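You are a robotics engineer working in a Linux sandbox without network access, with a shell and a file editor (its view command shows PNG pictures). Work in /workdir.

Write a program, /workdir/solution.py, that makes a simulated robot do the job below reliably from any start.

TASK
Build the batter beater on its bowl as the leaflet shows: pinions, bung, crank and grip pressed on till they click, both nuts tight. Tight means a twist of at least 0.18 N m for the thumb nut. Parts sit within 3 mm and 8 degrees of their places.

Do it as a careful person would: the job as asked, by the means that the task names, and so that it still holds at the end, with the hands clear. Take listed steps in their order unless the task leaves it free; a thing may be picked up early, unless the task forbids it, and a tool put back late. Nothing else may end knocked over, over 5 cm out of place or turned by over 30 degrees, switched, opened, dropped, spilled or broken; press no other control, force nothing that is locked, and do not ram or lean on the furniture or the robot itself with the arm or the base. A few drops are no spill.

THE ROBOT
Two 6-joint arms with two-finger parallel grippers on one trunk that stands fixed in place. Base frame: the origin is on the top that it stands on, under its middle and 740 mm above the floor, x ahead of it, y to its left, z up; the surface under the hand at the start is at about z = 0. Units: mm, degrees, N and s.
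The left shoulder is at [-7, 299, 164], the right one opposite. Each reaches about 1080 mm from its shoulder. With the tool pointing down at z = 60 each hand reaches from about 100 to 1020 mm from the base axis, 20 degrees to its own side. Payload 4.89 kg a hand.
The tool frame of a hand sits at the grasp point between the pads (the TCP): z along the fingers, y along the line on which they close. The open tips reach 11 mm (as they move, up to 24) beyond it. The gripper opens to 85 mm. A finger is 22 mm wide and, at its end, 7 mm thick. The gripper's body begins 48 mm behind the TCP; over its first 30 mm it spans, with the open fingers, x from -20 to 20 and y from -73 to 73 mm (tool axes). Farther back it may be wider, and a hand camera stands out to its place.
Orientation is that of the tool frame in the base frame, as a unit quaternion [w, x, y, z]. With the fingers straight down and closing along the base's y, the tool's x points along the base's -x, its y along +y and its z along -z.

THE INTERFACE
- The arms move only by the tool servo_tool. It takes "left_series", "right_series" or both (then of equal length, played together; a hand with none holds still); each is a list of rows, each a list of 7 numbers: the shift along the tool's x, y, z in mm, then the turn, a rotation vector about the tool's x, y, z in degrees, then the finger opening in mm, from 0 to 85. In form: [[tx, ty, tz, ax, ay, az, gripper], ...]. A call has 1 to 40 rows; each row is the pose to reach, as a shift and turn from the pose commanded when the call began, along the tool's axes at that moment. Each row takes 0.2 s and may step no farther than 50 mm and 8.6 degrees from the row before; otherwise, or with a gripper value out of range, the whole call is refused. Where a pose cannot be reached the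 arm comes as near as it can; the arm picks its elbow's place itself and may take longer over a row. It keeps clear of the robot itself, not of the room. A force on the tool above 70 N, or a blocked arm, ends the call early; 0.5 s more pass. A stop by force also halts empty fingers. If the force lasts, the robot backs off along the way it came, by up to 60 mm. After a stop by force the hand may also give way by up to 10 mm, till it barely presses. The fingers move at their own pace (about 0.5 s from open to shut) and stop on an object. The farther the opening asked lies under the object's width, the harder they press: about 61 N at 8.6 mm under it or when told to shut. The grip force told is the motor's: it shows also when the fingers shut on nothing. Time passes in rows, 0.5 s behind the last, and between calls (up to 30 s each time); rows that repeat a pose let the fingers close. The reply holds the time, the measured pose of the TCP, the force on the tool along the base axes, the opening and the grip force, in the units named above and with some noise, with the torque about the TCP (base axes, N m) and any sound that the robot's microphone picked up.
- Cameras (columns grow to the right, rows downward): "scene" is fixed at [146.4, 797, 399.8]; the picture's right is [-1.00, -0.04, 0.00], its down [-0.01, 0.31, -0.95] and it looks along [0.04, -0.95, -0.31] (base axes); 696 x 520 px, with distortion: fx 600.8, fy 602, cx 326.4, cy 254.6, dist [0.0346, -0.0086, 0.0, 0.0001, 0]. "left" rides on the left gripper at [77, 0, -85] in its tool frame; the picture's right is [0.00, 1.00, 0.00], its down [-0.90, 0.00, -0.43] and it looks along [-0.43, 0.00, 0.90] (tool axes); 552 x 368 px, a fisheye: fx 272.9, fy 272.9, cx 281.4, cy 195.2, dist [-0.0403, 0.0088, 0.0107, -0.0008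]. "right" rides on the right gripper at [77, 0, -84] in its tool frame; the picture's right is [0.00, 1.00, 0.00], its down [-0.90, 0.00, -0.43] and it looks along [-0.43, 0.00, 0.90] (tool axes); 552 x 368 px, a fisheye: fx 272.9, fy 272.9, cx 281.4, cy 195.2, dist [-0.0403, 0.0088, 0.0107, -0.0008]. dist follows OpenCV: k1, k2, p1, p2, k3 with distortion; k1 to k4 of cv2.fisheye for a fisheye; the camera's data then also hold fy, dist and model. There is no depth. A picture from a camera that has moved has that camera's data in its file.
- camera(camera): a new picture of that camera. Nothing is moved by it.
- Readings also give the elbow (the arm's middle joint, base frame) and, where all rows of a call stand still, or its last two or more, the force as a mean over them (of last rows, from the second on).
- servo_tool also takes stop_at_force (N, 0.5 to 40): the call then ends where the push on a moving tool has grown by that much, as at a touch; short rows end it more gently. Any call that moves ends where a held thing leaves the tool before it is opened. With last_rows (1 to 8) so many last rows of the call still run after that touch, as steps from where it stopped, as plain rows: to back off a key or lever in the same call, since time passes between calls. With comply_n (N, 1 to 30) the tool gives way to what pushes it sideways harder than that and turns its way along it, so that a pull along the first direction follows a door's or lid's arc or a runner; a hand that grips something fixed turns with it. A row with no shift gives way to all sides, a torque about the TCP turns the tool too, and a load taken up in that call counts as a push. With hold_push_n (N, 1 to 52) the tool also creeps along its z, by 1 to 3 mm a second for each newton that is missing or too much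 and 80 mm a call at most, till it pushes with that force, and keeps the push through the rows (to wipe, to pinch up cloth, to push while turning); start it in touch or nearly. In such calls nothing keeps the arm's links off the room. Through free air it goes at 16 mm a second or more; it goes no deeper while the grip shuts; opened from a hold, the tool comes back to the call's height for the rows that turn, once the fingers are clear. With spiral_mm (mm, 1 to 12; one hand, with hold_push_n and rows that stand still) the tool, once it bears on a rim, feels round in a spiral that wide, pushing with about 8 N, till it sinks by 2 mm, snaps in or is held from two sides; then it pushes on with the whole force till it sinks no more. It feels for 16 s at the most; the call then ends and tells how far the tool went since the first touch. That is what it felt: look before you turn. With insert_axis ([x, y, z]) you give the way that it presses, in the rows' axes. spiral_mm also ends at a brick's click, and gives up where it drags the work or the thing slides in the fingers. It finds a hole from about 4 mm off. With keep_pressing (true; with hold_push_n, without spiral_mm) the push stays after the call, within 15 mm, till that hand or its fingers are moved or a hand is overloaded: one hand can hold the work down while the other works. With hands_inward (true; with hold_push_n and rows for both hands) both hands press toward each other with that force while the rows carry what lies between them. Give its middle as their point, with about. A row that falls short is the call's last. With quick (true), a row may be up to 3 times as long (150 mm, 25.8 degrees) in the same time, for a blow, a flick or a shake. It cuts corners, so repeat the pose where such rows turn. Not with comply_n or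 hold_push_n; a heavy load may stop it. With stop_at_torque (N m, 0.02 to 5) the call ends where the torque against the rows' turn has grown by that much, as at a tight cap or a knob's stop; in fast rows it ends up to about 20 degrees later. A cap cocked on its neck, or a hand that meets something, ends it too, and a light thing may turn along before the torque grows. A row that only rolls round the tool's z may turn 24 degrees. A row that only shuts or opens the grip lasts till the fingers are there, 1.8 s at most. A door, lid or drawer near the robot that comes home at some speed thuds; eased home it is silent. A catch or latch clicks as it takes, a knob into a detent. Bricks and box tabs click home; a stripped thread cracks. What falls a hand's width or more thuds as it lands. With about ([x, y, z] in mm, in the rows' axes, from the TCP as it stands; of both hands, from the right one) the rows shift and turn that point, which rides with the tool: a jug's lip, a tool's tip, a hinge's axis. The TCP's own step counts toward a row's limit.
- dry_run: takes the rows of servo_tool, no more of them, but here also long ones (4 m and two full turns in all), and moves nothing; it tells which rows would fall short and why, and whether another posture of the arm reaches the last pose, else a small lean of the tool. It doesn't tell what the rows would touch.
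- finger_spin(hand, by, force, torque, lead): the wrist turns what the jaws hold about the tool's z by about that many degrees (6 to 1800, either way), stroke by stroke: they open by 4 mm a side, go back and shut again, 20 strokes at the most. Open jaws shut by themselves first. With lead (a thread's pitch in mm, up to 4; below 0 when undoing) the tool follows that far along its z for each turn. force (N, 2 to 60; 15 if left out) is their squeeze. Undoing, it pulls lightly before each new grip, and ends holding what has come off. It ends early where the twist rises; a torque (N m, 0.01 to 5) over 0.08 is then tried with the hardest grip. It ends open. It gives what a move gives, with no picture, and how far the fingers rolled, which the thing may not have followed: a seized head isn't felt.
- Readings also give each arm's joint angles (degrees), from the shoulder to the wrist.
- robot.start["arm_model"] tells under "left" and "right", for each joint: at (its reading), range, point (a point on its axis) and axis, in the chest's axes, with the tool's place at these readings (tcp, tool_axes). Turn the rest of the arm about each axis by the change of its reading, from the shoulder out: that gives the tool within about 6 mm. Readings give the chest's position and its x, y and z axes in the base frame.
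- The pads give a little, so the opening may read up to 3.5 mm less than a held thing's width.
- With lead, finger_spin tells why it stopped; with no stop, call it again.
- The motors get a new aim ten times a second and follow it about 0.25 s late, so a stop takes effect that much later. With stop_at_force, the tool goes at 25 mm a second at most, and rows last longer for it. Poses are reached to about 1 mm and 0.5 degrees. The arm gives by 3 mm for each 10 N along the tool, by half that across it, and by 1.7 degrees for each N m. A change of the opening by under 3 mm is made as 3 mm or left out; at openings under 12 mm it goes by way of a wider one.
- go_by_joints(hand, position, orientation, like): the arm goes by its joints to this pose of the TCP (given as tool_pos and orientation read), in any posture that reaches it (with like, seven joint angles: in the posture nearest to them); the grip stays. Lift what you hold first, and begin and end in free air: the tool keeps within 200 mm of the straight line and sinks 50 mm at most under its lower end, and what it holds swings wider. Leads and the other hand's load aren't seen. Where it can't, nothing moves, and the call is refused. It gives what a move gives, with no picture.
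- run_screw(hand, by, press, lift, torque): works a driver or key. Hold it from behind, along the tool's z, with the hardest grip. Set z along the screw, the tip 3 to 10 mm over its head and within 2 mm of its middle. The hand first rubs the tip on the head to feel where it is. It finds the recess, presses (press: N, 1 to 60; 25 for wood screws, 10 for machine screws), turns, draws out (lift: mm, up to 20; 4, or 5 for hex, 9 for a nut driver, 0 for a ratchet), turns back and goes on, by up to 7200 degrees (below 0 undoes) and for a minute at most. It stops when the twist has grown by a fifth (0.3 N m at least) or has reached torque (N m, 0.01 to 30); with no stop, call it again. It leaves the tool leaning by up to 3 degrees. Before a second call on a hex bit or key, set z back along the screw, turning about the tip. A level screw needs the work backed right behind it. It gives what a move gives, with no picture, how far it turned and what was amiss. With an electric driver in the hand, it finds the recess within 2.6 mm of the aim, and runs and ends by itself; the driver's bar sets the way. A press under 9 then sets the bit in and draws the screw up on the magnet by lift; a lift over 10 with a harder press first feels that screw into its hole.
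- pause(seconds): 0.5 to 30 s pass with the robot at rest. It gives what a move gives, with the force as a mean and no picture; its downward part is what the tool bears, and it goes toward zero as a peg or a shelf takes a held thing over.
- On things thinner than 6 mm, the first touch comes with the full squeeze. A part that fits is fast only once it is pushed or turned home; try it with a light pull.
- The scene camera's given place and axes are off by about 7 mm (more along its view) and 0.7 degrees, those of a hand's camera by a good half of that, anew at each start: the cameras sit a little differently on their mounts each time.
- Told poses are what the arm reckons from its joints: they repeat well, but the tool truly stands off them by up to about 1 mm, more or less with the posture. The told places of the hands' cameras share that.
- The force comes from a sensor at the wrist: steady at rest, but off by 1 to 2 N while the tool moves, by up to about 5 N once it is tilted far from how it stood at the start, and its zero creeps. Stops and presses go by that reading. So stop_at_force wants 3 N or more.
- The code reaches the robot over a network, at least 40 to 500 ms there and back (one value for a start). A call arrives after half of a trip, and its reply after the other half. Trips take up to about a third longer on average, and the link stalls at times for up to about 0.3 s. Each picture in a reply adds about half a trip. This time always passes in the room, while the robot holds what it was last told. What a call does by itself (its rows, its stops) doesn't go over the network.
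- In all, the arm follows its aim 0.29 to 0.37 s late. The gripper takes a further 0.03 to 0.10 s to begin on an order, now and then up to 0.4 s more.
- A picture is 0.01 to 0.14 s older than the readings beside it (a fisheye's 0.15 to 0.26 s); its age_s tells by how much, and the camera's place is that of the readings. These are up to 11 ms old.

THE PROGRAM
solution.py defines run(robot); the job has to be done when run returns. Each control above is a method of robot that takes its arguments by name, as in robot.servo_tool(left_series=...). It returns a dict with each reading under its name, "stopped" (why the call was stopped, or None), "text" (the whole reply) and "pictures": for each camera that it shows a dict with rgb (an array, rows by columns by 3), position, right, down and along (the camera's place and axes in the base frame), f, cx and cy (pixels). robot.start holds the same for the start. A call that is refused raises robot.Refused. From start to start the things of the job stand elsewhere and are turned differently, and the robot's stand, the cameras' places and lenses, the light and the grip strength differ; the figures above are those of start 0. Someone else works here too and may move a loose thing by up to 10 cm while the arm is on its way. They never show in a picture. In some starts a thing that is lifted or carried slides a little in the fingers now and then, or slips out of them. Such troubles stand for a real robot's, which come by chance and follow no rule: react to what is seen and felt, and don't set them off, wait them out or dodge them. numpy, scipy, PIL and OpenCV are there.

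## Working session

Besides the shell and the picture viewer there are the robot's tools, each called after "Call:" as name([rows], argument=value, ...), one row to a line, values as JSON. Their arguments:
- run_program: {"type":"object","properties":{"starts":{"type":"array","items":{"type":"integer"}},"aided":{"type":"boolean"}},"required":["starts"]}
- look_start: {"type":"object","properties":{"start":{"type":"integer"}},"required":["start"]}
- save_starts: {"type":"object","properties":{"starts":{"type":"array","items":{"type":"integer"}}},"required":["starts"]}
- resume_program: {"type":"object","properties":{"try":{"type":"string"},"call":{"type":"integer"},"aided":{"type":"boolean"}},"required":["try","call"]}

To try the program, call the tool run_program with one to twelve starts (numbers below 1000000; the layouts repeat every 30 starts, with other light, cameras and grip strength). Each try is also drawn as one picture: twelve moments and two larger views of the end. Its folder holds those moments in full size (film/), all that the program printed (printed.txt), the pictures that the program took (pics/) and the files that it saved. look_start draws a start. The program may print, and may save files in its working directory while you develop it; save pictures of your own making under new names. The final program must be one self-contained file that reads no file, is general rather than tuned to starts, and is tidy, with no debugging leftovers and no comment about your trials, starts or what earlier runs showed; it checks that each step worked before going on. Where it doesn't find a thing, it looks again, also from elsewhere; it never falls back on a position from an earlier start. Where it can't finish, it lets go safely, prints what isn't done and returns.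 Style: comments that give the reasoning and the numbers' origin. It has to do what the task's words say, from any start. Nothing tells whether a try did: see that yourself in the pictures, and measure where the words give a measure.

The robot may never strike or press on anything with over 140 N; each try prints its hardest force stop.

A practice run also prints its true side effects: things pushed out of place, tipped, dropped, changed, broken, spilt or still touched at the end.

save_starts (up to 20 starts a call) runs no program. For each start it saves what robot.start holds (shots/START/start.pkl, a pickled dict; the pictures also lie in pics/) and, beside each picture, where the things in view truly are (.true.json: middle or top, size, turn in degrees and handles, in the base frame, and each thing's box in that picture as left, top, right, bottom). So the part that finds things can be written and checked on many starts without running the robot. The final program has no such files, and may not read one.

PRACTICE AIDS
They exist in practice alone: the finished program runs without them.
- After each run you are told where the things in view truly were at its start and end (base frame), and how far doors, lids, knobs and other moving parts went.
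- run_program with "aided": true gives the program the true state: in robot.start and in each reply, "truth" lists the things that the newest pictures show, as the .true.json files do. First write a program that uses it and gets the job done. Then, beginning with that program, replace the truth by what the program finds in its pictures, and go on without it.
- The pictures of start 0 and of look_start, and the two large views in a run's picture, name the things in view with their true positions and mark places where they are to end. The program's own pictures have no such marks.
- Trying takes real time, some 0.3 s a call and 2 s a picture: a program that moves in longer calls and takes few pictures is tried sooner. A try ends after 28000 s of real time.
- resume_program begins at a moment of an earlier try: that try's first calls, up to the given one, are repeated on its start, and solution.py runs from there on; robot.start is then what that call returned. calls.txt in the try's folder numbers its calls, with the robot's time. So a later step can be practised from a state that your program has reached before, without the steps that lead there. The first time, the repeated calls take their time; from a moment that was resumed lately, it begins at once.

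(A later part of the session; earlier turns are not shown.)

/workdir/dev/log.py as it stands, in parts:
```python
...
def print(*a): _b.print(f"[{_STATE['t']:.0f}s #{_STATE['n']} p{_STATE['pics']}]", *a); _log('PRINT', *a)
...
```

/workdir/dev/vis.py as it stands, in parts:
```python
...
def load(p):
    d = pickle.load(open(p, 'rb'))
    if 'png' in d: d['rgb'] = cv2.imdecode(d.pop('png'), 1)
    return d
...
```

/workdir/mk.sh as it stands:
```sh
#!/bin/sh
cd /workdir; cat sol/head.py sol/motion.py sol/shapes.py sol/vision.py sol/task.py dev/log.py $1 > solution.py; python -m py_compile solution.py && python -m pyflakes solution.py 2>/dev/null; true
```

```bash
cd /workdir && python dev/sum.py 40
```

```text
040_start42 grip 56 | whisk:1 | whisk:1 | deck:2 | bush:2 | bush:2 p | bung:1 snap35 | washer:4 | gear:1 | pinion:1 snap35 | pinion:1 snap35 | post:1 | post:1 | bridge:1 | nut:1 13x0.3 p | nut:1 13x0.31 p | crank:2 snap20 | grip:1 snap35
040_start43 grip 47 | whisk:1 | whisk:1 | deck:2 | bush:2 | bush:3 p | bung:2 snap35 | washer:1 | gear:1 | pinion:1 snap35 | pinion:1 snap35 | post:1 | post:1 slid[0.0, 3.0]x0 | bridge:1 | nut:1 13x0.3 p | nut:1 13x0.3 p | crank:1 snap20 | grip:1 snap20
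```

```bash
cd /workdir && ./mk.sh && diff -r sol bak/sol_040 && echo same
```

```text
same
```

Call:
run_program(starts=[44,45,46,47,48,49,50,51,52,53,54,55], aided=true)

```text
start 44: the program ran to its end; ended at 1106 s after 555 calls; force stops 0; side effects: none; picture: runs/041_start44/film.png
truly, at the start (base frame, mm): whisking bowl middle [133.0, -24.0, 44.0], turned -93.0 degrees; wire whisk head middle [192.0, 245.0, 64.0], turned -90.0 degrees; wire whisk head middle [192.0, 155.0, 64.0], turned -90.0 degrees; gear deck middle [52.0, 200.0, 39.0], turned -90.0 degrees; beater bush middle [5.0, -164.0, 17.0], turned -90.0 degrees; bridge post middle [121.0, -164.0, 24.0], turned -90.0 degrees; beater bush middle [5.0, -230.0, 17.0], turned -90.0 degrees; bridge post middle [121.0, -230.0, 24.0], turned -90.0 degrees; gear washer middle [121.0, -296.0, 15.0], turned -90.0 degrees; drive gear middle [188.0, -168.0, 38.0], turned -90.0 degrees; gear bridge middle [262.0, 200.0, 15.0], turned 0.0 degrees; thumb nut middle [5.0, -296.0, 17.0], turned -90.0 degrees; small pinion middle [63.0, -230.0, 15.0], turned -90.0 degrees; thumb nut middle [63.0, -296.0, 17.0], turned -90.0 degrees; beater crank middle [258.0, -204.0, 22.0], turned -90.0 degrees; crank grip middle [185.0, -238.0, 27.0], turned -90.0 degrees
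truly, at the end (base frame, mm): whisking bowl middle [169.0, -22.0, 44.0], turned -97.0 degrees; wire whisk head middle [172.0, 12.0, 59.0], turned -119.0 degrees; gear deck middle [169.0, -21.0, 109.0], turned -95.0 degrees; beater bush middle [172.0, 12.0, 95.0], turned -7.0 degrees; bridge post middle [123.0, -17.0, 106.0], turned 175.0 degrees; bridge post middle [214.0, -25.0, 106.0], turned 175.0 degrees; drive gear middle [169.0, -22.0, 130.0], turned -93.0 degrees; gear bridge middle [169.0, -21.0, 124.0], turned -95.0 degrees; small pinion middle [172.0, 13.0, 107.0], turned -96.0 degrees; thumb nut middle [215.0, -25.0, 136.0], turned -116.0 degrees; small pinion middle [166.0, -55.0, 107.0], turned -97.0 degrees; thumb nut middle [123.0, -18.0, 136.0], turned -115.0 degrees; beater crank middle [168.0, -47.0, 157.0], turned -92.0 degrees; crank grip middle [167.0, -71.0, 170.0], turned -95.0 degrees; filler bung middle [127.0, -51.0, 96.0], turned -95.0 degrees; parts board middle [130.0, -230.0, 5.0], turned -90.0 degrees
[268s #122 p43] Trying again: the bush slipped out.
[667s #351 p96] Trying again: the bridge slipped out.
[1106s #555 p128] The batter beater is built.

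start 45: the program ran to its end; ended at 941 s after 496 calls; force stops 0; side effects: none; picture: runs/041_start45/film.png
truly, at the start (base frame, mm): whisking bowl middle [176.0, -3.0, 44.0], turned -91.0 degrees; wire whisk head middle [192.0, 245.0, 64.0], turned -90.0 degrees; wire whisk head middle [192.0, 155.0, 64.0], turned -90.0 degrees; gear deck middle [52.0, 200.0, 39.0], turned -90.0 degrees; beater bush middle [5.0, -164.0, 17.0], turned -90.0 degrees; bridge post middle [121.0, -164.0, 24.0], turned -90.0 degrees; beater bush middle [5.0, -230.0, 17.0], turned -90.0 degrees; bridge post middle [121.0, -230.0, 24.0], turned -90.0 degrees; gear washer middle [121.0, -296.0, 15.0], turned -90.0 degrees; drive gear middle [188.0, -168.0, 38.0], turned -90.0 degrees; gear bridge middle [262.0, 200.0, 15.0], turned 0.0 degrees; small pinion middle [63.0, -164.0, 15.0], turned -90.0 degrees; thumb nut middle [5.0, -296.0, 17.0], turned -90.0 degrees; small pinion middle [63.0, -230.0, 15.0], turned -90.0 degrees; thumb nut middle [63.0, -296.0, 17.0], turned -90.0 degrees; beater crank middle [258.0, -204.0, 22.0], turned -90.0 degrees
truly, at the end (base frame, mm): whisking bowl middle [180.0, -5.0, 44.0], turned -89.0 degrees; gear deck middle [180.0, -5.0, 109.0], turned -86.0 degrees; drive gear middle [180.0, -6.0, 130.0], turned -85.0 degrees; gear bridge middle [179.0, -5.0, 124.0], turned -86.0 degrees; small pinion middle [177.0, 29.0, 107.0], turned -90.0 degrees; thumb nut middle [226.0, -1.0, 136.0], turned -107.0 degrees; small pinion middle [182.0, -39.0, 107.0], turned -89.0 degrees; thumb nut middle [134.0, -8.0, 136.0], turned -107.0 degrees; beater crank middle [181.0, -31.0, 157.0], turned -86.0 degrees; crank grip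 middle [183.0, -55.0, 170.0], turned -87.0 degrees; filler bung middle [142.0, -41.0, 96.0], turned -86.0 degrees; parts board middle [130.0, -230.0, 5.0], turned -90.0 degrees; parts board middle [130.0, 190.0, 11.0], turned -90.0 degrees; batter beater leaflet middle [464.0, -261.0, 133.0], turned -101.0 degrees
[941s #496 p116] The batter beater is built.

start 46: the program ran to its end; ended at 997 s after 304 calls; force stops 0; side effects: none; picture: runs/041_start46/film.png
truly, at the start (base frame, mm): whisking bowl middle [155.0, -20.0, 44.0], turned -75.0 degrees; wire whisk head middle [192.0, 245.0, 64.0], turned -90.0 degrees; wire whisk head middle [192.0, 155.0, 64.0], turned -90.0 degrees; gear deck middle [52.0, 200.0, 39.0], turned -90.0 degrees; beater bush middle [5.0, -164.0, 17.0], turned -90.0 degrees; bridge post middle [121.0, -164.0, 24.0], turned -90.0 degrees; beater bush middle [5.0, -230.0, 17.0], turned -90.0 degrees; bridge post middle [121.0, -230.0, 24.0], turned -90.0 degrees; gear washer middle [121.0, -296.0, 15.0], turned -90.0 degrees; drive gear middle [188.0, -168.0, 38.0], turned -90.0 degrees; gear bridge middle [262.0, 200.0, 15.0], turned 0.0 degrees; small pinion middle [63.0, -164.0, 15.0], turned -90.0 degrees; thumb nut middle [5.0, -296.0, 17.0], turned -90.0 degrees; small pinion middle [63.0, -230.0, 15.0], turned -90.0 degrees; thumb nut middle [63.0, -296.0, 17.0], turned -90.0 degrees; beater crank middle [258.0, -204.0, 22.0], turned -90.0 degrees
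truly, at the end (base frame, mm): whisking bowl middle [165.0, -20.0, 44.0], turned -75.0 degrees; wire whisk head middle [238.0, 179.0, 28.0], turned -63.0 degrees; wire whisk head middle [154.0, 13.0, 59.0], turned -72.0 degrees; gear deck middle [51.0, 200.0, 39.0], turned -90.0 degrees; beater bush middle [5.0, -164.0, 17.0], turned -90.0 degrees; bridge post middle [121.0, -164.0, 24.0], turned -90.0 degrees; beater bush middle [5.0, -230.0, 17.0], turned -90.0 degrees; bridge post middle [121.0, -230.0, 24.0], turned -90.0 degrees; gear washer middle [121.0, -296.0, 15.0], turned -90.0 degrees; drive gear middle [188.0, -168.0, 38.0], turned -90.0 degrees; gear bridge middle [263.0, 200.0, 15.0], turned 0.0 degrees; small pinion middle [63.0, -164.0, 15.0], turned -90.0 degrees; small pinion middle [63.0, -230.0, 15.0], turned -90.0 degrees; thumb nut middle [63.0, -296.0, 17.0], turned -90.0 degrees; beater crank middle [258.0, -204.0, 22.0], turned -90.0 degrees; crank grip middle [185.0, -238.0, 27.0], turned -90.0 degrees
[81s #42 p15] Trying again: the whisk slipped out.
[271s #105 p33] Trying again: the fingers met something on their way down.
[454s #138 p48] Trying again: the hand found no way to the whisk.
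[523s #173 p54] Trying again: the whisk slipped out.
[567s #191 p58] Trying again: the whisk was no longer there.
[648s #216 p65] Trying again: the fingers met something on their way down.
[794s #253 p77] Trying again: the hand found no way to the whisk.
[839s #272 p81] Trying again: the fingers met something on their way down.
[997s #304 p94] Stopped: the fingers met something on their way down. Not done: whisk, deck, bush, bush, bung, washer, drive gear, pinion, pinion, post, post, bridge, thumb nut, thumb nut, crank, grip

start 47: the program ran to its end; ended at 1079 s after 588 calls; force stops 0; side effects: none; picture: runs/041_start47/film.png
truly, at the start (base frame, mm): whisking bowl middle [142.0, -22.0, 44.0], turned -84.0 degrees; wire whisk head middle [191.0, 248.0, 64.0], turned -86.0 degrees; wire whisk head middle [198.0, 158.0, 64.0], turned -86.0 degrees; gear deck middle [55.0, 193.0, 39.0], turned -86.0 degrees; beater bush middle [5.0, -164.0, 17.0], turned -90.0 degrees; bridge post middle [121.0, -164.0, 24.0], turned -90.0 degrees; beater bush middle [5.0, -230.0, 17.0], turned -90.0 degrees; bridge post middle [121.0, -230.0, 24.0], turned -90.0 degrees; gear washer middle [121.0, -296.0, 15.0], turned -90.0 degrees; drive gear middle [188.0, -168.0, 38.0], turned -90.0 degrees; gear bridge middle [264.0, 208.0, 15.0], turned 4.0 degrees; small pinion middle [63.0, -164.0, 15.0], turned -90.0 degrees; thumb nut middle [5.0, -296.0, 17.0], turned -90.0 degrees; small pinion middle [63.0, -230.0, 15.0], turned -90.0 degrees; thumb nut middle [63.0, -296.0, 17.0], turned -90.0 degrees; beater crank middle [258.0, -204.0, 22.0], turned -90.0 degrees
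truly, at the end (base frame, mm): whisking bowl middle [170.0, -24.0, 44.0], turned -87.0 degrees; wire whisk head middle [168.0, 10.0, 59.0], turned -83.0 degrees; gear deck middle [170.0, -24.0, 109.0], turned -85.0 degrees; beater bush middle [168.0, 10.0, 95.0], turned 23.0 degrees; bridge post middle [124.0, -27.0, 106.0], turned -175.0 degrees; bridge post middle [216.0, -20.0, 106.0], turned -176.0 degrees; drive gear middle [170.0, -24.0, 130.0], turned -83.0 degrees; gear bridge middle [170.0, -24.0, 124.0], turned -86.0 degrees; small pinion middle [173.0, -58.0, 107.0], turned -86.0 degrees; thumb nut middle [216.0, -20.0, 136.0], turned -108.0 degrees; small pinion middle [168.0, 10.0, 107.0], turned -89.0 degrees; thumb nut middle [124.0, -27.0, 136.0], turned -105.0 degrees; beater crank middle [173.0, -49.0, 157.0], turned -84.0 degrees; crank grip middle [175.0, -73.0, 170.0], turned -86.0 degrees; filler bung middle [133.0, -60.0, 96.0], turned -98.0 degrees; parts board middle [130.0, -230.0, 5.0], turned -90.0 degrees
[356s #211 p53] Trying again: the bung did not go on.
[1079s #588 p123] The batter beater is built.

start 48: the program ran to its end; ended at 1048 s after 497 calls; force stops 0; side effects: none; picture: runs/041_start48/film.png
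truly, at the start (base frame, mm): whisking bowl middle [181.0, -10.0, 44.0], turned -90.0 degrees; wire whisk head middle [192.0, 245.0, 64.0], turned -90.0 degrees; wire whisk head middle [192.0, 155.0, 64.0], turned -90.0 degrees; gear deck middle [52.0, 200.0, 39.0], turned -90.0 degrees; beater bush middle [5.0, -164.0, 17.0], turned -90.0 degrees; bridge post middle [121.0, -164.0, 24.0], turned -90.0 degrees; beater bush middle [5.0, -230.0, 17.0], turned -90.0 degrees; bridge post middle [121.0, -230.0, 24.0], turned -90.0 degrees; gear washer middle [121.0, -296.0, 15.0], turned -90.0 degrees; drive gear middle [188.0, -168.0, 38.0], turned -90.0 degrees; gear bridge middle [262.0, 200.0, 15.0], turned 0.0 degrees; small pinion middle [63.0, -164.0, 15.0], turned -90.0 degrees; thumb nut middle [5.0, -296.0, 17.0], turned -90.0 degrees; small pinion middle [63.0, -230.0, 15.0], turned -90.0 degrees; thumb nut middle [63.0, -296.0, 17.0], turned -90.0 degrees; beater crank middle [258.0, -204.0, 22.0], turned -90.0 degrees
truly, at the end (base frame, mm): whisking bowl middle [185.0, -7.0, 44.0], turned -96.0 degrees; gear deck middle [185.0, -7.0, 109.0], turned -89.0 degrees; drive gear middle [185.0, -7.0, 130.0], turned -88.0 degrees; gear bridge middle [185.0, -6.0, 124.0], turned -90.0 degrees; small pinion middle [185.0, 27.0, 107.0], turned -91.0 degrees; thumb nut middle [139.0, -7.0, 136.0], turned -110.0 degrees; small pinion middle [186.0, -41.0, 107.0], turned -91.0 degrees; thumb nut middle [231.0, -6.0, 136.0], turned -111.0 degrees; beater crank middle [186.0, -32.0, 157.0], turned -88.0 degrees; crank grip middle [187.0, -56.0, 170.0], turned -89.0 degrees; filler bung middle [146.0, -40.0, 96.0], turned -90.0 degrees; parts board middle [130.0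, -230.0, 5.0], turned -90.0 degrees; parts board middle [130.0, 190.0, 11.0], turned -90.0 degrees; batter beater leaflet middle [467.0, -227.0, 133.0], turned -88.0 degrees
[1048s #497 p116] The batter beater is built.

start 49: the program ran to its end; ended at 922 s after 518 calls; force stops 0; side effects: none; picture: runs/041_start49/film.png
truly, at the start (base frame, mm): whisking bowl middle [160.0, -9.0, 44.0], turned -93.0 degrees; wire whisk head middle [192.0, 245.0, 64.0], turned -90.0 degrees; wire whisk head middle [192.0, 155.0, 64.0], turned -90.0 degrees; gear deck middle [52.0, 200.0, 39.0], turned -90.0 degrees; bridge post middle [121.0, -164.0, 24.0], turned -90.0 degrees; bridge post middle [121.0, -230.0, 24.0], turned -90.0 degrees; gear washer middle [121.0, -296.0, 15.0], turned -90.0 degrees; drive gear middle [188.0, -168.0, 38.0], turned -90.0 degrees; gear bridge middle [262.0, 200.0, 15.0], turned 0.0 degrees; small pinion middle [63.0, -164.0, 15.0], turned -90.0 degrees; small pinion middle [63.0, -230.0, 15.0], turned -90.0 degrees; thumb nut middle [63.0, -296.0, 17.0], turned -90.0 degrees; beater crank middle [258.0, -204.0, 22.0], turned -90.0 degrees; crank grip middle [185.0, -238.0, 27.0], turned -90.0 degrees; filler bung middle [185.0, -298.0, 19.0], turned -90.0 degrees; batter beater leaflet middle [416.0, -293.0, 133.0], turned -91.0 degrees
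truly, at the end (base frame, mm): whisking bowl middle [164.0, -14.0, 44.0], turned -93.0 degrees; gear deck middle [164.0, -13.0, 109.0], turned -90.0 degrees; beater bush middle [163.0, 21.0, 95.0], turned 1.0 degrees; bridge post middle [118.0, -14.0, 106.0], turned -180.0 degrees; drive gear middle [164.0, -14.0, 130.0], turned -87.0 degrees; gear bridge middle [164.0, -13.0, 124.0], turned -90.0 degrees; small pinion middle [163.0, 21.0, 107.0], turned -94.0 degrees; thumb nut middle [210.0, -13.0, 136.0], turned -112.0 degrees; small pinion middle [164.0, -47.0, 107.0], turned -92.0 degrees; thumb nut middle [118.0, -13.0, 136.0], turned -110.0 degrees; beater crank middle [165.0, -39.0, 157.0], turned -88.0 degrees; crank grip middle [166.0, -63.0, 170.0], turned -89.0 degrees; filler bung middle [124.0, -46.0, 96.0], turned -89.0 degrees; parts board middle [130.0, -230.0, 5.0], turned -90.0 degrees; parts board middle [130.0, 190.0, 11.0], turned -90.0 degrees; batter beater leaflet middle [416.0, -293.0, 133.0], turned -91.0 degrees
[922s #518 p115] The batter beater is built.

start 50: the program ran to its end; ended at 1050 s after 507 calls; force stops 0; side effects: none; picture: runs/041_start50/film.png
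truly, at the start (base frame, mm): whisking bowl middle [136.0, -17.0, 44.0], turned -86.0 degrees; wire whisk head middle [191.0, 234.0, 64.0], turned -90.0 degrees; wire whisk head middle [190.0, 144.0, 64.0], turned -90.0 degrees; gear deck middle [50.0, 189.0, 39.0], turned -90.0 degrees; beater bush middle [5.0, -164.0, 17.0], turned -90.0 degrees; bridge post middle [121.0, -164.0, 24.0], turned -90.0 degrees; beater bush middle [5.0, -230.0, 17.0], turned -90.0 degrees; bridge post middle [121.0, -230.0, 24.0], turned -90.0 degrees; gear washer middle [121.0, -296.0, 15.0], turned -90.0 degrees; drive gear middle [188.0, -168.0, 38.0], turned -90.0 degrees; gear bridge middle [260.0, 188.0, 15.0], turned 0.0 degrees; thumb nut middle [5.0, -296.0, 17.0], turned -90.0 degrees; small pinion middle [63.0, -230.0, 15.0], turned -90.0 degrees; thumb nut middle [63.0, -296.0, 17.0], turned -90.0 degrees; beater crank middle [258.0, -204.0, 22.0], turned -90.0 degrees; crank grip middle [185.0, -238.0, 27.0], turned -90.0 degrees
truly, at the end (base frame, mm): whisking bowl middle [171.0, -18.0, 44.0], turned -88.0 degrees; wire whisk head middle [168.0, 16.0, 59.0], turned -87.0 degrees; gear deck middle [171.0, -18.0, 109.0], turned -83.0 degrees; bridge post middle [126.0, -23.0, 106.0], turned -173.0 degrees; beater bush middle [167.0, 16.0, 95.0], turned -78.0 degrees; drive gear middle [171.0, -18.0, 130.0], turned -83.0 degrees; gear bridge middle [171.0, -17.0, 124.0], turned -83.0 degrees; small pinion middle [167.0, 16.0, 107.0], turned -83.0 degrees; thumb nut middle [217.0, -12.0, 136.0], turned -104.0 degrees; small pinion middle [175.0, -51.0, 107.0], turned -83.0 degrees; thumb nut middle [125.0, -23.0, 136.0], turned -102.0 degrees; beater crank middle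 [174.0, -43.0, 157.0], turned -83.0 degrees; crank grip middle [177.0, -67.0, 170.0], turned -84.0 degrees; filler bung middle [135.0, -55.0, 96.0], turned -83.0 degrees; parts board middle [130.0, -230.0, 5.0], turned -90.0 degrees; parts board middle [128.0, 179.0, 11.0], turned -90.0 degrees
[1049s #507 p116] The batter beater is built.

start 51: the program ran to its end; ended at 955 s after 526 calls; force stops 0; side effects: none; picture: runs/041_start51/film.png
truly, at the start (base frame, mm): whisking bowl middle [173.0, -22.0, 44.0], turned -86.0 degrees; wire whisk head middle [192.0, 245.0, 64.0], turned -90.0 degrees; wire whisk head middle [192.0, 155.0, 64.0], turned -90.0 degrees; gear deck middle [52.0, 200.0, 39.0], turned -90.0 degrees; beater bush middle [5.0, -164.0, 17.0], turned -90.0 degrees; bridge post middle [121.0, -164.0, 24.0], turned -90.0 degrees; beater bush middle [5.0, -230.0, 17.0], turned -90.0 degrees; bridge post middle [121.0, -230.0, 24.0], turned -90.0 degrees; gear washer middle [121.0, -296.0, 15.0], turned -90.0 degrees; drive gear middle [188.0, -168.0, 38.0], turned -90.0 degrees; gear bridge middle [262.0, 200.0, 15.0], turned 0.0 degrees; thumb nut middle [5.0, -296.0, 17.0], turned -90.0 degrees; small pinion middle [63.0, -230.0, 15.0], turned -90.0 degrees; thumb nut middle [63.0, -296.0, 17.0], turned -90.0 degrees; beater crank middle [258.0, -204.0, 22.0], turned -90.0 degrees; crank grip middle [185.0, -238.0, 27.0], turned -90.0 degrees
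truly, at the end (base frame, mm): whisking bowl middle [175.0, -26.0, 44.0], turned -89.0 degrees; gear deck middle [175.0, -25.0, 109.0], turned -87.0 degrees; bridge post middle [129.0, -27.0, 106.0], turned -178.0 degrees; bridge post middle [221.0, -22.0, 106.0], turned -176.0 degrees; drive gear middle [175.0, -25.0, 130.0], turned -87.0 degrees; gear bridge middle [174.0, -25.0, 124.0], turned -87.0 degrees; small pinion middle [173.0, 9.0, 107.0], turned -89.0 degrees; thumb nut middle [221.0, -23.0, 136.0], turned -109.0 degrees; small pinion middle [176.0, -59.0, 107.0], turned -88.0 degrees; thumb nut middle [129.0, -27.0, 136.0], turned -110.0 degrees; beater crank middle [176.0, -49.0, 157.0], turned -87.0 degrees; crank grip middle [178.0, -74.0, 171.0], turned -89.0 degrees; filler bung middle [137.0, -60.0, 96.0], turned -88.0 degrees; parts board middle [130.0, -230.0, 5.0], turned -90.0 degrees; batter beater leaflet middle [444.0, -246.0, 133.0], turned -86.0 degrees; parts board middle [130.0, 190.0, 11.0], turned -90.0 degrees
[954s #526 p115] The batter beater is built.

start 52: the program ran to its end; ended at 1117 s after 494 calls; force stops 0; side effects: none; picture: runs/041_start52/film.png
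truly, at the start (base frame, mm): whisking bowl middle [165.0, -17.0, 44.0], turned -109.0 degrees; wire whisk head middle [194.0, 258.0, 64.0], turned -90.0 degrees; wire whisk head middle [194.0, 168.0, 64.0], turned -90.0 degrees; gear deck middle [54.0, 214.0, 39.0], turned -90.0 degrees; beater bush middle [5.0, -164.0, 17.0], turned -90.0 degrees; bridge post middle [121.0, -164.0, 24.0], turned -90.0 degrees; beater bush middle [5.0, -230.0, 17.0], turned -90.0 degrees; bridge post middle [121.0, -230.0, 24.0], turned -90.0 degrees; gear washer middle [121.0, -296.0, 15.0], turned -90.0 degrees; drive gear middle [188.0, -168.0, 38.0], turned -90.0 degrees; gear bridge middle [264.0, 213.0, 15.0], turned 0.0 degrees; small pinion middle [63.0, -164.0, 15.0], turned -90.0 degrees; thumb nut middle [5.0, -296.0, 17.0], turned -90.0 degrees; small pinion middle [63.0, -230.0, 15.0], turned -90.0 degrees; thumb nut middle [63.0, -296.0, 17.0], turned -90.0 degrees; beater crank middle [258.0, -204.0, 22.0], turned -90.0 degrees
truly, at the end (base frame, mm): whisking bowl middle [169.0, -18.0, 44.0], turned -110.0 degrees; gear deck middle [169.0, -18.0, 109.0], turned -110.0 degrees; drive gear middle [169.0, -18.0, 130.0], turned -108.0 degrees; gear bridge middle [168.0, -17.0, 124.0], turned -110.0 degrees; small pinion middle [180.0, 14.0, 107.0], turned -110.0 degrees; thumb nut middle [212.0, -33.0, 136.0], turned -130.0 degrees; small pinion middle [157.0, -50.0, 107.0], turned -111.0 degrees; thumb nut middle [126.0, -2.0, 136.0], turned -129.0 degrees; beater crank middle [162.0, -41.0, 157.0], turned -107.0 degrees; crank grip middle [155.0, -65.0, 171.0], turned -110.0 degrees; filler bung middle [120.0, -35.0, 96.0], turned -109.0 degrees; parts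 board middle [130.0, -230.0, 5.0], turned -90.0 degrees; parts board middle [132.0, 204.0, 11.0], turned -90.0 degrees; batter beater leaflet middle [409.0, -327.0, 133.0], turned -92.0 degrees
[1116s #494 p116] The batter beater is built.

start 53: the program ran to its end; ended at 980 s after 544 calls; force stops 0; side effects: none; picture: runs/041_start53/film.png
truly, at the start (base frame, mm): whisking bowl middle [150.0, -24.0, 44.0], turned -86.0 degrees; wire whisk head middle [192.0, 245.0, 64.0], turned -90.0 degrees; wire whisk head middle [192.0, 155.0, 64.0], turned -90.0 degrees; gear deck middle [52.0, 200.0, 39.0], turned -90.0 degrees; beater bush middle [5.0, -164.0, 17.0], turned -90.0 degrees; bridge post middle [121.0, -164.0, 24.0], turned -90.0 degrees; beater bush middle [5.0, -230.0, 17.0], turned -90.0 degrees; bridge post middle [121.0, -230.0, 24.0], turned -90.0 degrees; gear washer middle [121.0, -296.0, 15.0], turned -90.0 degrees; drive gear middle [188.0, -168.0, 38.0], turned -90.0 degrees; gear bridge middle [262.0, 200.0, 15.0], turned 0.0 degrees; thumb nut middle [5.0, -296.0, 17.0], turned -90.0 degrees; small pinion middle [63.0, -230.0, 15.0], turned -90.0 degrees; thumb nut middle [63.0, -296.0, 17.0], turned -90.0 degrees; beater crank middle [258.0, -204.0, 22.0], turned -90.0 degrees; crank grip middle [185.0, -238.0, 27.0], turned -90.0 degrees
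truly, at the end (base frame, mm): whisking bowl middle [171.0, -25.0, 44.0], turned -88.0 degrees; wire whisk head middle [168.0, 9.0, 59.0], turned -82.0 degrees; gear deck middle [171.0, -24.0, 109.0], turned -84.0 degrees; bridge post middle [125.0, -29.0, 106.0], turned -174.0 degrees; beater bush middle [167.0, 9.0, 95.0], turned -83.0 degrees; bridge post middle [217.0, -20.0, 106.0], turned -175.0 degrees; drive gear middle [171.0, -25.0, 130.0], turned -83.0 degrees; gear bridge middle [171.0, -24.0, 124.0], turned -84.0 degrees; small pinion middle [167.0, 9.0, 107.0], turned -85.0 degrees; thumb nut middle [217.0, -20.0, 136.0], turned -106.0 degrees; small pinion middle [174.0, -58.0, 107.0], turned -87.0 degrees; thumb nut middle [125.0, -29.0, 136.0], turned -104.0 degrees; beater crank middle [174.0, -50.0, 157.0], turned -84.0 degrees; crank grip middle [176.0, -74.0, 170.0], turned -84.0 degrees; filler bung middle [134.0, -61.0, 96.0], turned -84.0 degrees; parts board middle [130.0, -230.0, 5.0], turned -90.0 degrees
[256s #145 p46] Trying again: the bush was not between the fingers.
[979s #544 p121] The batter beater is built.

start 54: the program ran to its end; ended at 968 s after 560 calls; force stops 0; side effects: none; picture: runs/041_start54/film.png
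truly, at the start (base frame, mm): whisking bowl middle [147.0, 22.0, 44.0], turned -89.0 degrees; wire whisk head middle [192.0, 274.0, 64.0], turned -91.0 degrees; wire whisk head middle [191.0, 184.0, 64.0], turned -91.0 degrees; gear deck middle [52.0, 231.0, 39.0], turned -91.0 degrees; beater bush middle [5.0, -164.0, 17.0], turned -90.0 degrees; bridge post middle [121.0, -164.0, 24.0], turned -90.0 degrees; beater bush middle [5.0, -230.0, 17.0], turned -90.0 degrees; bridge post middle [121.0, -230.0, 24.0], turned -90.0 degrees; gear washer middle [121.0, -296.0, 15.0], turned -90.0 degrees; drive gear middle [188.0, -168.0, 38.0], turned -90.0 degrees; gear bridge middle [262.0, 228.0, 15.0], turned -1.0 degrees; small pinion middle [63.0, -164.0, 15.0], turned -90.0 degrees; thumb nut middle [5.0, -296.0, 17.0], turned -90.0 degrees; small pinion middle [63.0, -230.0, 15.0], turned -90.0 degrees; thumb nut middle [63.0, -296.0, 17.0], turned -90.0 degrees; beater crank middle [258.0, -204.0, 22.0], turned -90.0 degrees
truly, at the end (base frame, mm): whisking bowl middle [172.0, 25.0, 44.0], turned -91.0 degrees; wire whisk head middle [171.0, 59.0, 59.0], turned -91.0 degrees; gear deck middle [172.0, 26.0, 109.0], turned -88.0 degrees; bridge post middle [125.0, 24.0, 106.0], turned -178.0 degrees; beater bush middle [170.0, 60.0, 95.0], turned -87.0 degrees; bridge post middle [217.0, 27.0, 106.0], turned -178.0 degrees; drive gear middle [172.0, 25.0, 130.0], turned -88.0 degrees; gear bridge middle [171.0, 25.0, 124.0], turned -89.0 degrees; small pinion middle [171.0, 60.0, 107.0], turned -90.0 degrees; thumb nut middle [218.0, 27.0, 136.0], turned -111.0 degrees; small pinion middle [172.0, -9.0, 107.0], turned -93.0 degrees; thumb nut middle [126.0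, 24.0, 136.0], turned -109.0 degrees; beater crank middle [173.0, 0.0, 157.0], turned -87.0 degrees; crank grip middle [174.0, -25.0, 170.0], turned -89.0 degrees; filler bung middle [133.0, -9.0, 96.0], turned -88.0 degrees; parts board middle [130.0, -230.0, 5.0], turned -90.0 degrees
[379s #246 p60] Trying again: the drive gear was no longer there.
[968s #560 p121] The batter beater is built.

start 55: the program ran to its end; ended at 952 s after 501 calls; force stops 0; side effects: none; picture: runs/041_start55/film.png
truly, at the start (base frame, mm): whisking bowl middle [139.0, -26.0, 44.0], turned -84.0 degrees; wire whisk head middle [197.0, 254.0, 64.0], turned -94.0 degrees; wire whisk head middle [191.0, 164.0, 64.0], turned -94.0 degrees; gear deck middle [54.0, 218.0, 39.0], turned -94.0 degrees; beater bush middle [5.0, -164.0, 17.0], turned -90.0 degrees; bridge post middle [121.0, -164.0, 24.0], turned -90.0 degrees; beater bush middle [5.0, -230.0, 17.0], turned -90.0 degrees; bridge post middle [121.0, -230.0, 24.0], turned -90.0 degrees; gear washer middle [121.0, -296.0, 15.0], turned -90.0 degrees; drive gear middle [188.0, -168.0, 38.0], turned -90.0 degrees; gear bridge middle [264.0, 205.0, 15.0], turned -4.0 degrees; small pinion middle [63.0, -164.0, 15.0], turned -90.0 degrees; thumb nut middle [5.0, -296.0, 17.0], turned -90.0 degrees; small pinion middle [63.0, -230.0, 15.0], turned -90.0 degrees; thumb nut middle [63.0, -296.0, 17.0], turned -90.0 degrees; beater crank middle [258.0, -204.0, 22.0], turned -90.0 degrees
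truly, at the end (base frame, mm): whisking bowl middle [171.0, -26.0, 44.0], turned -86.0 degrees; gear deck middle [171.0, -26.0, 109.0], turned -85.0 degrees; drive gear middle [171.0, -26.0, 130.0], turned -84.0 degrees; gear bridge middle [171.0, -25.0, 124.0], turned -85.0 degrees; small pinion middle [167.0, 8.0, 107.0], turned -88.0 degrees; thumb nut middle [216.0, -21.0, 136.0], turned -104.0 degrees; small pinion middle [174.0, -60.0, 107.0], turned -89.0 degrees; thumb nut middle [125.0, -30.0, 136.0], turned -106.0 degrees; beater crank middle [173.0, -50.0, 158.0], turned -84.0 degrees; crank grip middle [176.0, -74.0, 171.0], turned -85.0 degrees; filler bung middle [134.0, -62.0, 96.0], turned -84.0 degrees; parts board middle [130.0, -230.0, 5.0], turned -90.0 degrees; batter beater leaflet middle [433.0, -241.0, 133.0], turned -98.0 degrees; parts board middle [131.0, 203.0, 11.0], turned -94.0 degrees
[952s #501 p116] The batter beater is built.
```

```bash
cd /workdir && python dev/sum.py 41
```

```text
041_start44 grip 53 | whisk:0 | whisk:1 | deck:2 slid[-0.0, -4.0]x-0 | bush:0 thud !the bush slipped out. | bush:2 p | bush:2 | bung:5 snap35 | washer:4 | gear:1 | pinion:1 snap35 | pinion:1 snap35 | post:5 | post:1 | bridge:0 thud !the bridge slipped out. | bridge:1 | nut:1 13x0.32 p | nut:1 13x0.34 p | crank:1 snap35 | grip:1 snap20
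041_start45 grip 56 | whisk:1 | whisk:1 | deck:2 | bush:2 p | bush:2 | bung:2 snap35 | washer:1 | gear:1 | pinion:1 snap20 | pinion:1 snap35 | post:2 | post:2 | bridge:1 | nut:1 13x0.33 p | nut:1 13x0.33 p | crank:2 snap35 | grip:1 snap20
041_start46 grip 55 | whisk:0 thud !the whisk slipped out. | whisk:4 slid[0.0, 0.0]x-12 | whisk:0 p p p p !the fingers met something on their way down. | whisk:0 p p !the hand found no way to the whisk. | whisk:3 slid[0.0, 0.0]x-75 p p !the whisk slipped out. | whisk:0 p p !the whisk was no longer there. | whisk:0 p p !the fingers met something on their way down. | whisk:0 p p p p p p p p !the hand found no way to the whisk. | whisk:0 p p !the fingers met something on their way down. | whisk:0 p p !Stopped: the fingers met something on their way down. Not do
041_start47 grip 62 | whisk:1 | whisk:1 | deck:2 | bush:2 p | bush:3 | bung:16 !the bung did not go on. | bung:8 snap35 | washer:4 | gear:1 | pinion:1 snap35 | pinion:1 snap20 | post:2 | post:1 | bridge:1 | nut:2 13x0.29 p | nut:1 13x0.3 p | crank:1 snap35 | grip:1 snap20
041_start48 grip 55 | whisk:1 | whisk:1 | deck:2 | bush:2 p | bush:3 | bung:1 snap35 | washer:1 | gear:1 | pinion:1 snap35 | pinion:1 snap35 | post:1 | post:1 | bridge:1 | nut:1 13x0.34 p | nut:1 13x0.31 p | crank:2 snap35 | grip:1 snap20
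041_start49 grip 62 | whisk:1 | whisk:1 | deck:2 | bush:2 p | bush:2 | bung:12 snap20 | washer:1 | gear:1 | pinion:1 snap35 | pinion:2 snap35 | post:1 | post:2 | bridge:1 | nut:1 13x0.31 p | nut:2 13x0.35 p | crank:1 snap20 | grip:1 snap20
041_start50 grip 52 | whisk:1 | whisk:1 | deck:2 | bush:2 | bush:2 p | bung:2 snap20 | washer:2 | gear:1 | pinion:1 snap20 | pinion:1 snap35 | post:2 | post:2 | bridge:2 | nut:1 13x0.34 p | nut:1 13x0.3 p | crank:1 snap20 | grip:1 snap35
041_start51 grip 51 | whisk:1 | whisk:1 | deck:2 | bush:2 p | bush:3 | bung:7 snap45 | washer:4 | gear:2 | pinion:1 snap35 | pinion:1 snap35 | post:4 | post:1 | bridge:1 | nut:1 13x0.3 p | nut:1 13x0.31 p | crank:1 snap20 | grip:1 snap20
041_start52 grip 62 | whisk:2 | whisk:1 | deck:2 | bush:2 | bush:2 p | bung:2 snap20 | washer:2 | gear:1 | pinion:1 snap35 | pinion:1 snap35 | post:1 | post:1 | bridge:1 | nut:1 13x0.34 p | nut:1 13x0.37 p | crank:1 snap20 | grip:2 snap35
041_start53 grip 60 | whisk:1 | whisk:1 | deck:2 | bush:3 | bush:0 p !the bush was not between the fingers. | bush:4 | bung:1 snap35 | washer:2 | gear:1 | pinion:1 snap20 | pinion:1 snap35 | post:2 | post:10 | bridge:1 | nut:1 13x0.32 p | nut:1 13x0.33 p | crank:1 snap20 | grip:1 snap20
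041_start54 grip 59 | whisk:1 | whisk:1 | deck:2 | bush:3 | bush:2 p | bung:2 snap35 | washer:15 | gear:0 !the drive gear was no longer there. | gear:1 | pinion:1 snap20 | pinion:2 snap35 | post:1 | post:2 | bridge:1 | nut:1 13x0.3 p | nut:1 13x0.28 p | crank:1 snap20 | grip:2 snap20
041_start55 grip 53 | whisk:1 | whisk:1 | deck:2 | bush:2 p | bush:2 | bung:2 snap35 | washer:2 | gear:1 | pinion:1 snap35 | pinion:2 snap20 | post:1 | post:2 | bridge:1 | nut:1 13x0.3 p | nut:1 13x0.34 p | crank:1 snap20 | grip:1 snap35
```

```bash
cd /workdir && cat > dev/yaws.py <<'E'
import sys,glob,pickle
run=int(sys.argv[1])
for d in sorted(glob.glob(f'/workdir/runs/{run:03d}_start*')):
    if len(sys.argv)>2 and d.split('start')[1] not in sys.argv[2:]: continue
    out=[];last=None
    for f in sorted(glob.glob(d+'/p[0-9]*.pkl')):
        p=pickle.load(open(f,'rb')); t={x['name']:x for x in p['truth']}
        b=t.get('whisking bowl'); k=t.get('gear deck')
        if b and k and k['centre'][2]>100 and p['base']=='deck':
            cur=(b['yaw'],k['yaw'])
            if cur!=last: out.append(f"{17-p['todo']}:{cur[0]:.0f}/{cur[1]-cur[0]:+.0f}")
            last=cur
    print(d[-2:],' '.join(out))
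E
python dev/yaws.py 41; python dev/yaws.py 40; python dev/yaws.py 31
```

```text
44 3:-95/+2 13:-95/+1 14:-99/+2 15:-97/+2
45 3:-91/+0 14:-92/+2 15:-89/+3
46 
47 3:-84/+0 4:-84/-1 7:-84/+0 9:-84/-1 10:-84/+0 13:-85/+1 14:-87/+2
48 3:-96/+6 9:-96/+5 10:-96/+6 14:-99/+6 15:-96/+7
49 3:-93/+0 13:-93/-1 14:-94/+2 15:-93/+3
50 3:-88/+3 14:-89/+4 15:-88/+5
51 3:-86/+0 3:-86/+1 4:-86/+0 6:-85/+0 9:-85/-1 13:-86/+0 14:-89/+2
52 3:-108/+0 4:-108/-1 11:-108/+0 13:-108/-1 14:-112/+1 15:-110/+0
53 3:-89/+3 13:-89/+2 14:-89/+3 15:-88/+4
54 3:-89/+0 3:-89/+1 14:-93/+1 14:-93/+2 15:-91/+3
55 3:-85/+0 14:-88/+0 15:-86/+1
42 3:-83/+0 6:-82/+0 7:-82/-1 10:-82/+0 14:-85/+2 14:-85/+1 15:-83/+2
43 3:-95/-1 13:-96/+0 14:-95/+0 15:-92/+1
32 3:-86/+0 6:-85/+0 7:-85/-1 10:-85/+0 13:-85/-1 14:-86/+1 15:-84/+2
33 
35 3:-97/+0 13:-98/+0 14:-102/+1 15:-100/+2
36 3:-91/+0 6:-90/-1 6:-90/+0 9:-90/-1 10:-91/+0 14:-93/+0 15:-96/+1
37 3:-90/+0 5:-90/-1 6:-90/+0 9:-90/-1 9:-90/+0 14:-94/+1 15:-92/+3
38 3:-87/+0 13:-87/-1 14:-91/+1 15:-89/+2
40 3:-88/+0 13:-88/-1 14:-91/+1 15:-89/+2
41 3:-95/+0 6:-94/+0 8:-94/-1 10:-95/+0 14:-98/+0
```

```bash
cd /workdir && for s in 48 50; do echo $s; awk '/==== bush/{exit} {print}' runs/041_start$s/log.txt | grep -E '^\* (work|peg|held|inserted|seat)|====' | cut -c1-170; done; awk '/==== deck/{f=1} /==== bush/{exit} f{print}' runs/041_start48/log.txt | awk '/-- insert/{f=1} /seat deck/{exit} f' | cut -c1-190
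```

```text
48
* work True [180.83, -9.27, 0.18, 0.04, -0.01, 0.15] like 0.78 [([181.0, -10.0, 44.0], -90.0, 0)]
* work True [181.0, -9.4, 0.57, -0.03, 0.0, 0.28] like 0.82 [([181.0, -10.0, 44.0], -90.0, 0)]
==== whisk (0, 34) t=46 #22
* held [-0.47, 0.11, -91.01, 0.12, 0.16, 89.84] like 0.45
* work True [180.77, -9.01, 0.13, -0.03, -0.1, 1.34] like 0.73 [([181.0, -10.0, 44.0], -90.0, 0)]
* held [-0.47, 0.22, -91.14, 0.12, 0.16, 89.84] like 0.51
* work True [181.04, -9.5, 0.86, -0.11, -0.02, -0.07] like 0.84 [([181.0, -10.0, 44.0], -90.0, 0)]
* inserted whisk height 4.1 seat 4.5
* work True [180.87, -9.52, 0.28, -0.01, -0.01, 0.07] like 0.76 [([181.0, -10.0, 44.0], -90.0, 0)]
* seat whisk [0.07, 34.12, 4.25, 0.31, -0.29, -0.0] like 0.51 [([181.0, -10.0, 44.0], -90.0, 0), ([181.0, 24.0, 59.0], -90.0, 0), ([192.0, 155.0, 64.0], -90.0, 0)]
==== whisk (0, -34) t=101 #45
* held [0.06, 0.31, -91.14, -0.05, 0.22, 89.84] like 0.44
* work True [180.67, -9.32, 0.3, -0.05, 0.02, -0.17] like 0.68 [([181.0, -10.0, 44.0], -90.0, 0)]
* held [0.06, -0.07, -91.28, -0.05, 0.22, 89.84] like 0.44
* work True [180.56, -9.3, 1.06, -0.01, 0.05, 0.18] like 0.67 [([181.0, -10.0, 44.0], -90.0, 0)]
* inserted whisk height 3.9 seat 4.5
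* work True [180.86, -9.26, 0.64, -0.0, 0.04, 0.02] like 0.62 [([181.0, -10.0, 44.0], -90.0, 0)]
* seat whisk [0.23, -33.89, 4.22, 0.34, 0.12, -0.0] like 0.49 [([181.0, -10.0, 44.0], -90.0, 0), ([181.0, 24.0, 59.0], -90.0, 0), ([181.0, -44.0, 59.0], -90.0, 0)]
==== deck (0, 0) t=133 #62
* work True [180.5, -9.88, 0.58, -0.07, -0.0, 0.19] like 0.60 [([181.0, -10.0, 44.0], -90.0, 0)]
* peg [-0.06 -0.19] [0.56]
* peg [ 0.36 -0.44] [0.56]
* held [-0.05, 0.28, -25.01, 0.08, 0.05, 0.06] like 0.76
* work True [180.89, -11.11, 0.95, -0.11, -0.0, -0.18] like 0.57 [([181.0, -10.0, 44.0], -90.0, 0)]
* held [-0.05, 0.32, -25.12, 0.08, 0.05, -0.09] like 0.77
* inserted deck height 94.5 seat 93.5
* work True [181.91, -10.11, 93.65, 0.04, -0.02, -0.5] like 0.74 [([182.0, -10.0, 109.0], -90.0, 0)]
* seat deck [0.0, 0.0, 0.0, 0.0, 0.0, 0.0] like 0.74 [([182.0, -10.0, 109.0], -90.0, 0)]
50
* work True [136.04, -17.41, 0.0, 0.02, -0.03, 3.66] like 0.75 [([136.0, -17.0, 44.0], -86.0, 0)]
* work True [136.36, -17.15, 0.22, -0.07, -0.06, 4.09] like 0.83 [([136.0, -17.0, 44.0], -86.0, 0)]
* work False [136.36, -17.15, 0.22, -0.07, -0.06, 4.09] like 0.14 [([167.0, -16.0, 44.0], -85.0, 0)]
* work True [167.62, -16.16, 0.07, -0.0, 0.01, 4.84] like 0.85 [([167.0, -16.0, 44.0], -85.0, 0)]
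==== whisk (0, 34) t=58 #28
* held [-0.53, 0.11, -91.43, 0.13, -0.17, 89.84] like 0.50
* work True [167.62, -16.23, -0.16, -0.06, -0.03, 4.73] like 0.79 [([167.0, -16.0, 44.0], -85.0, 0)]
* held [-0.53, 0.27, -91.3, 0.13, -0.17, 89.84] like 0.54
* work True [167.61, -16.14, 0.66, -0.11, -0.05, 4.62] like 0.83 [([167.0, -16.0, 44.0], -85.0, 0)]
* inserted whisk height 4.3 seat 4.5
* work True [167.25, -16.62, 0.17, -0.03, -0.04, 4.99] like 0.77 [([167.0, -17.0, 44.0], -85.0, 0)]
* seat whisk [0.28, 34.2, 4.35, 0.3, -0.34, -0.0] like 0.49 [([167.0, -17.0, 44.0], -85.0, 0), ([191.0, 234.0, 64.0], -90.0, 0), ([164.0, 17.0, 59.0], -86.0, 0)]
==== whisk (0, -34) t=112 #51
* held [-0.11, -0.49, -91.58, 0.12, 0.01, 90.0] like 0.42
* work True [166.73, -16.39, 0.06, -0.06, 0.01, 5.3] like 0.69 [([167.0, -17.0, 44.0], -85.0, 0)]
* held [-0.11, -0.1, -91.47, 0.12, 0.01, 90.0] like 0.46
* work True [166.83, -16.28, 0.85, -0.01, 0.02, 6.61] like 0.62 [([167.0, -17.0, 44.0], -85.0, 0)]
* inserted whisk height 4.2 seat 4.5
* work True [166.95, -16.3, 0.39, -0.01, 0.01, 5.14] like 0.62 [([167.0, -17.0, 44.0], -85.0, 0)]
* seat whisk [0.23, -33.91, 3.99, 0.3, -0.17, -0.0] like 0.50 [([167.0, -17.0, 44.0], -85.0, 0), ([170.0, -50.0, 59.0], -84.0, 0), ([164.0, 17.0, 59.0], -86.0, 0)]
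==== deck (0, 0) t=145 #68
* work True [166.85, -16.39, 0.29, 0.03, 0.03, 4.89] like 0.62 [([167.0, -17.0, 44.0], -85.0, 0)]
* peg [-0.1  -0.47] [0.55]
* peg [0.75 0.68] [0.55]
* held [0.05, 0.15, -26.09, -0.11, -0.2, 0.01] like 0.74
* work True [167.35, -17.82, 0.22, -0.02, 0.07, 5.7] like 0.55 [([167.0, -17.0, 44.0], -85.0, 0)]
* held [0.05, -0.27, -26.01, -0.11, -0.2, 0.01] like 0.77
* inserted deck height 94.0 seat 93.5
* work True [167.48, -16.06, 94.01, 0.04, -0.05, 5.2] like 0.75 [([168.0, -16.0, 109.0], -85.0, 0)]
* seat deck [0.0, 0.0, 0.0, 0.0, 0.0, 0.0] like 0.75 [([168.0, -16.0, 109.0], -85.0, 0)]
-- insert
  r 162s #76 [180.7, -10.2, 155.0, 180.5, 0.1, 0.2] err [0.0, 0.1, 0.8, 0.2, 0.2, 0.1] F [0.6, 0.4, -0.7] Mz 0.01 gap 11.9 54.9 {'stop_at_force': 5}  
  lined [ 0.15 -0.32] miss [-0.04  0.05] z 128.5
  r 164s #77 [181.0, -10.0, 143.2, 180.5, 0.1, 0.2] err [0.3, 0.3, -0.2] F [0.8, 0.0, -1.8] Mz 0.0 gap 11.9 54.3 {'stop_at_force': 4}  
  r 165s #78 [181.0, -9.9, 143.4, 180.5, 0.1, 0.2] err [0.5, 0.1, 0.2, 0.2, 0.2, 0.1] F [0.6, -0.1, -1.8] Mz 0.0 gap 11.9 54.7 {'stop_at_force': 5}  
  r 166s #79 [181.1, -9.9, 142.9, 180.5, 0.6, 0.2] err [0.6, 0.1, -0.3, 0.2, 0.0, 0.0] F [0.7, -0.2, -1.5] Mz 0.0 gap 11.9 55.0   
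  lined [0. 0.] miss [0.31 0.05] z 117.5
  r 170s #80 [181.3, -9.9, 120.2, 180.3, -0.1, -0.3] err [0.8, 0.1, 3.7] F [0.7, -0.9, 0.5] Mz 0.01 gap 11.9 55.0 {'stop_at_force': 4} {'stopped in row 1': 'force'} STOP
* inserted deck height 94.5 seat 93.5
  r 172s #81 [180.8, -10.1, 133.6, 180.5, 0.2, 0.1] err [0.3, -0.1, -1.6] F [0.9, -0.5, -1.0] Mz -0.01 gap 19.7 0.0   
  r 174s #82 [155.9, -9.6, 195.5, 180.5, 0.2, 0.1] err [0.4, 0.5, -0.6, 0.2, 0.2, 0.1] F [1.3, 0.2, -1.5] Mz -0.01 gap 19.7 0.0   
  pic p027 #83
* work True [181.91, -10.11, 93.65, 0.04, -0.02, -0.5] like 0.74 [([182.0, -10.0, 109.0], -90.0, 0)]
```

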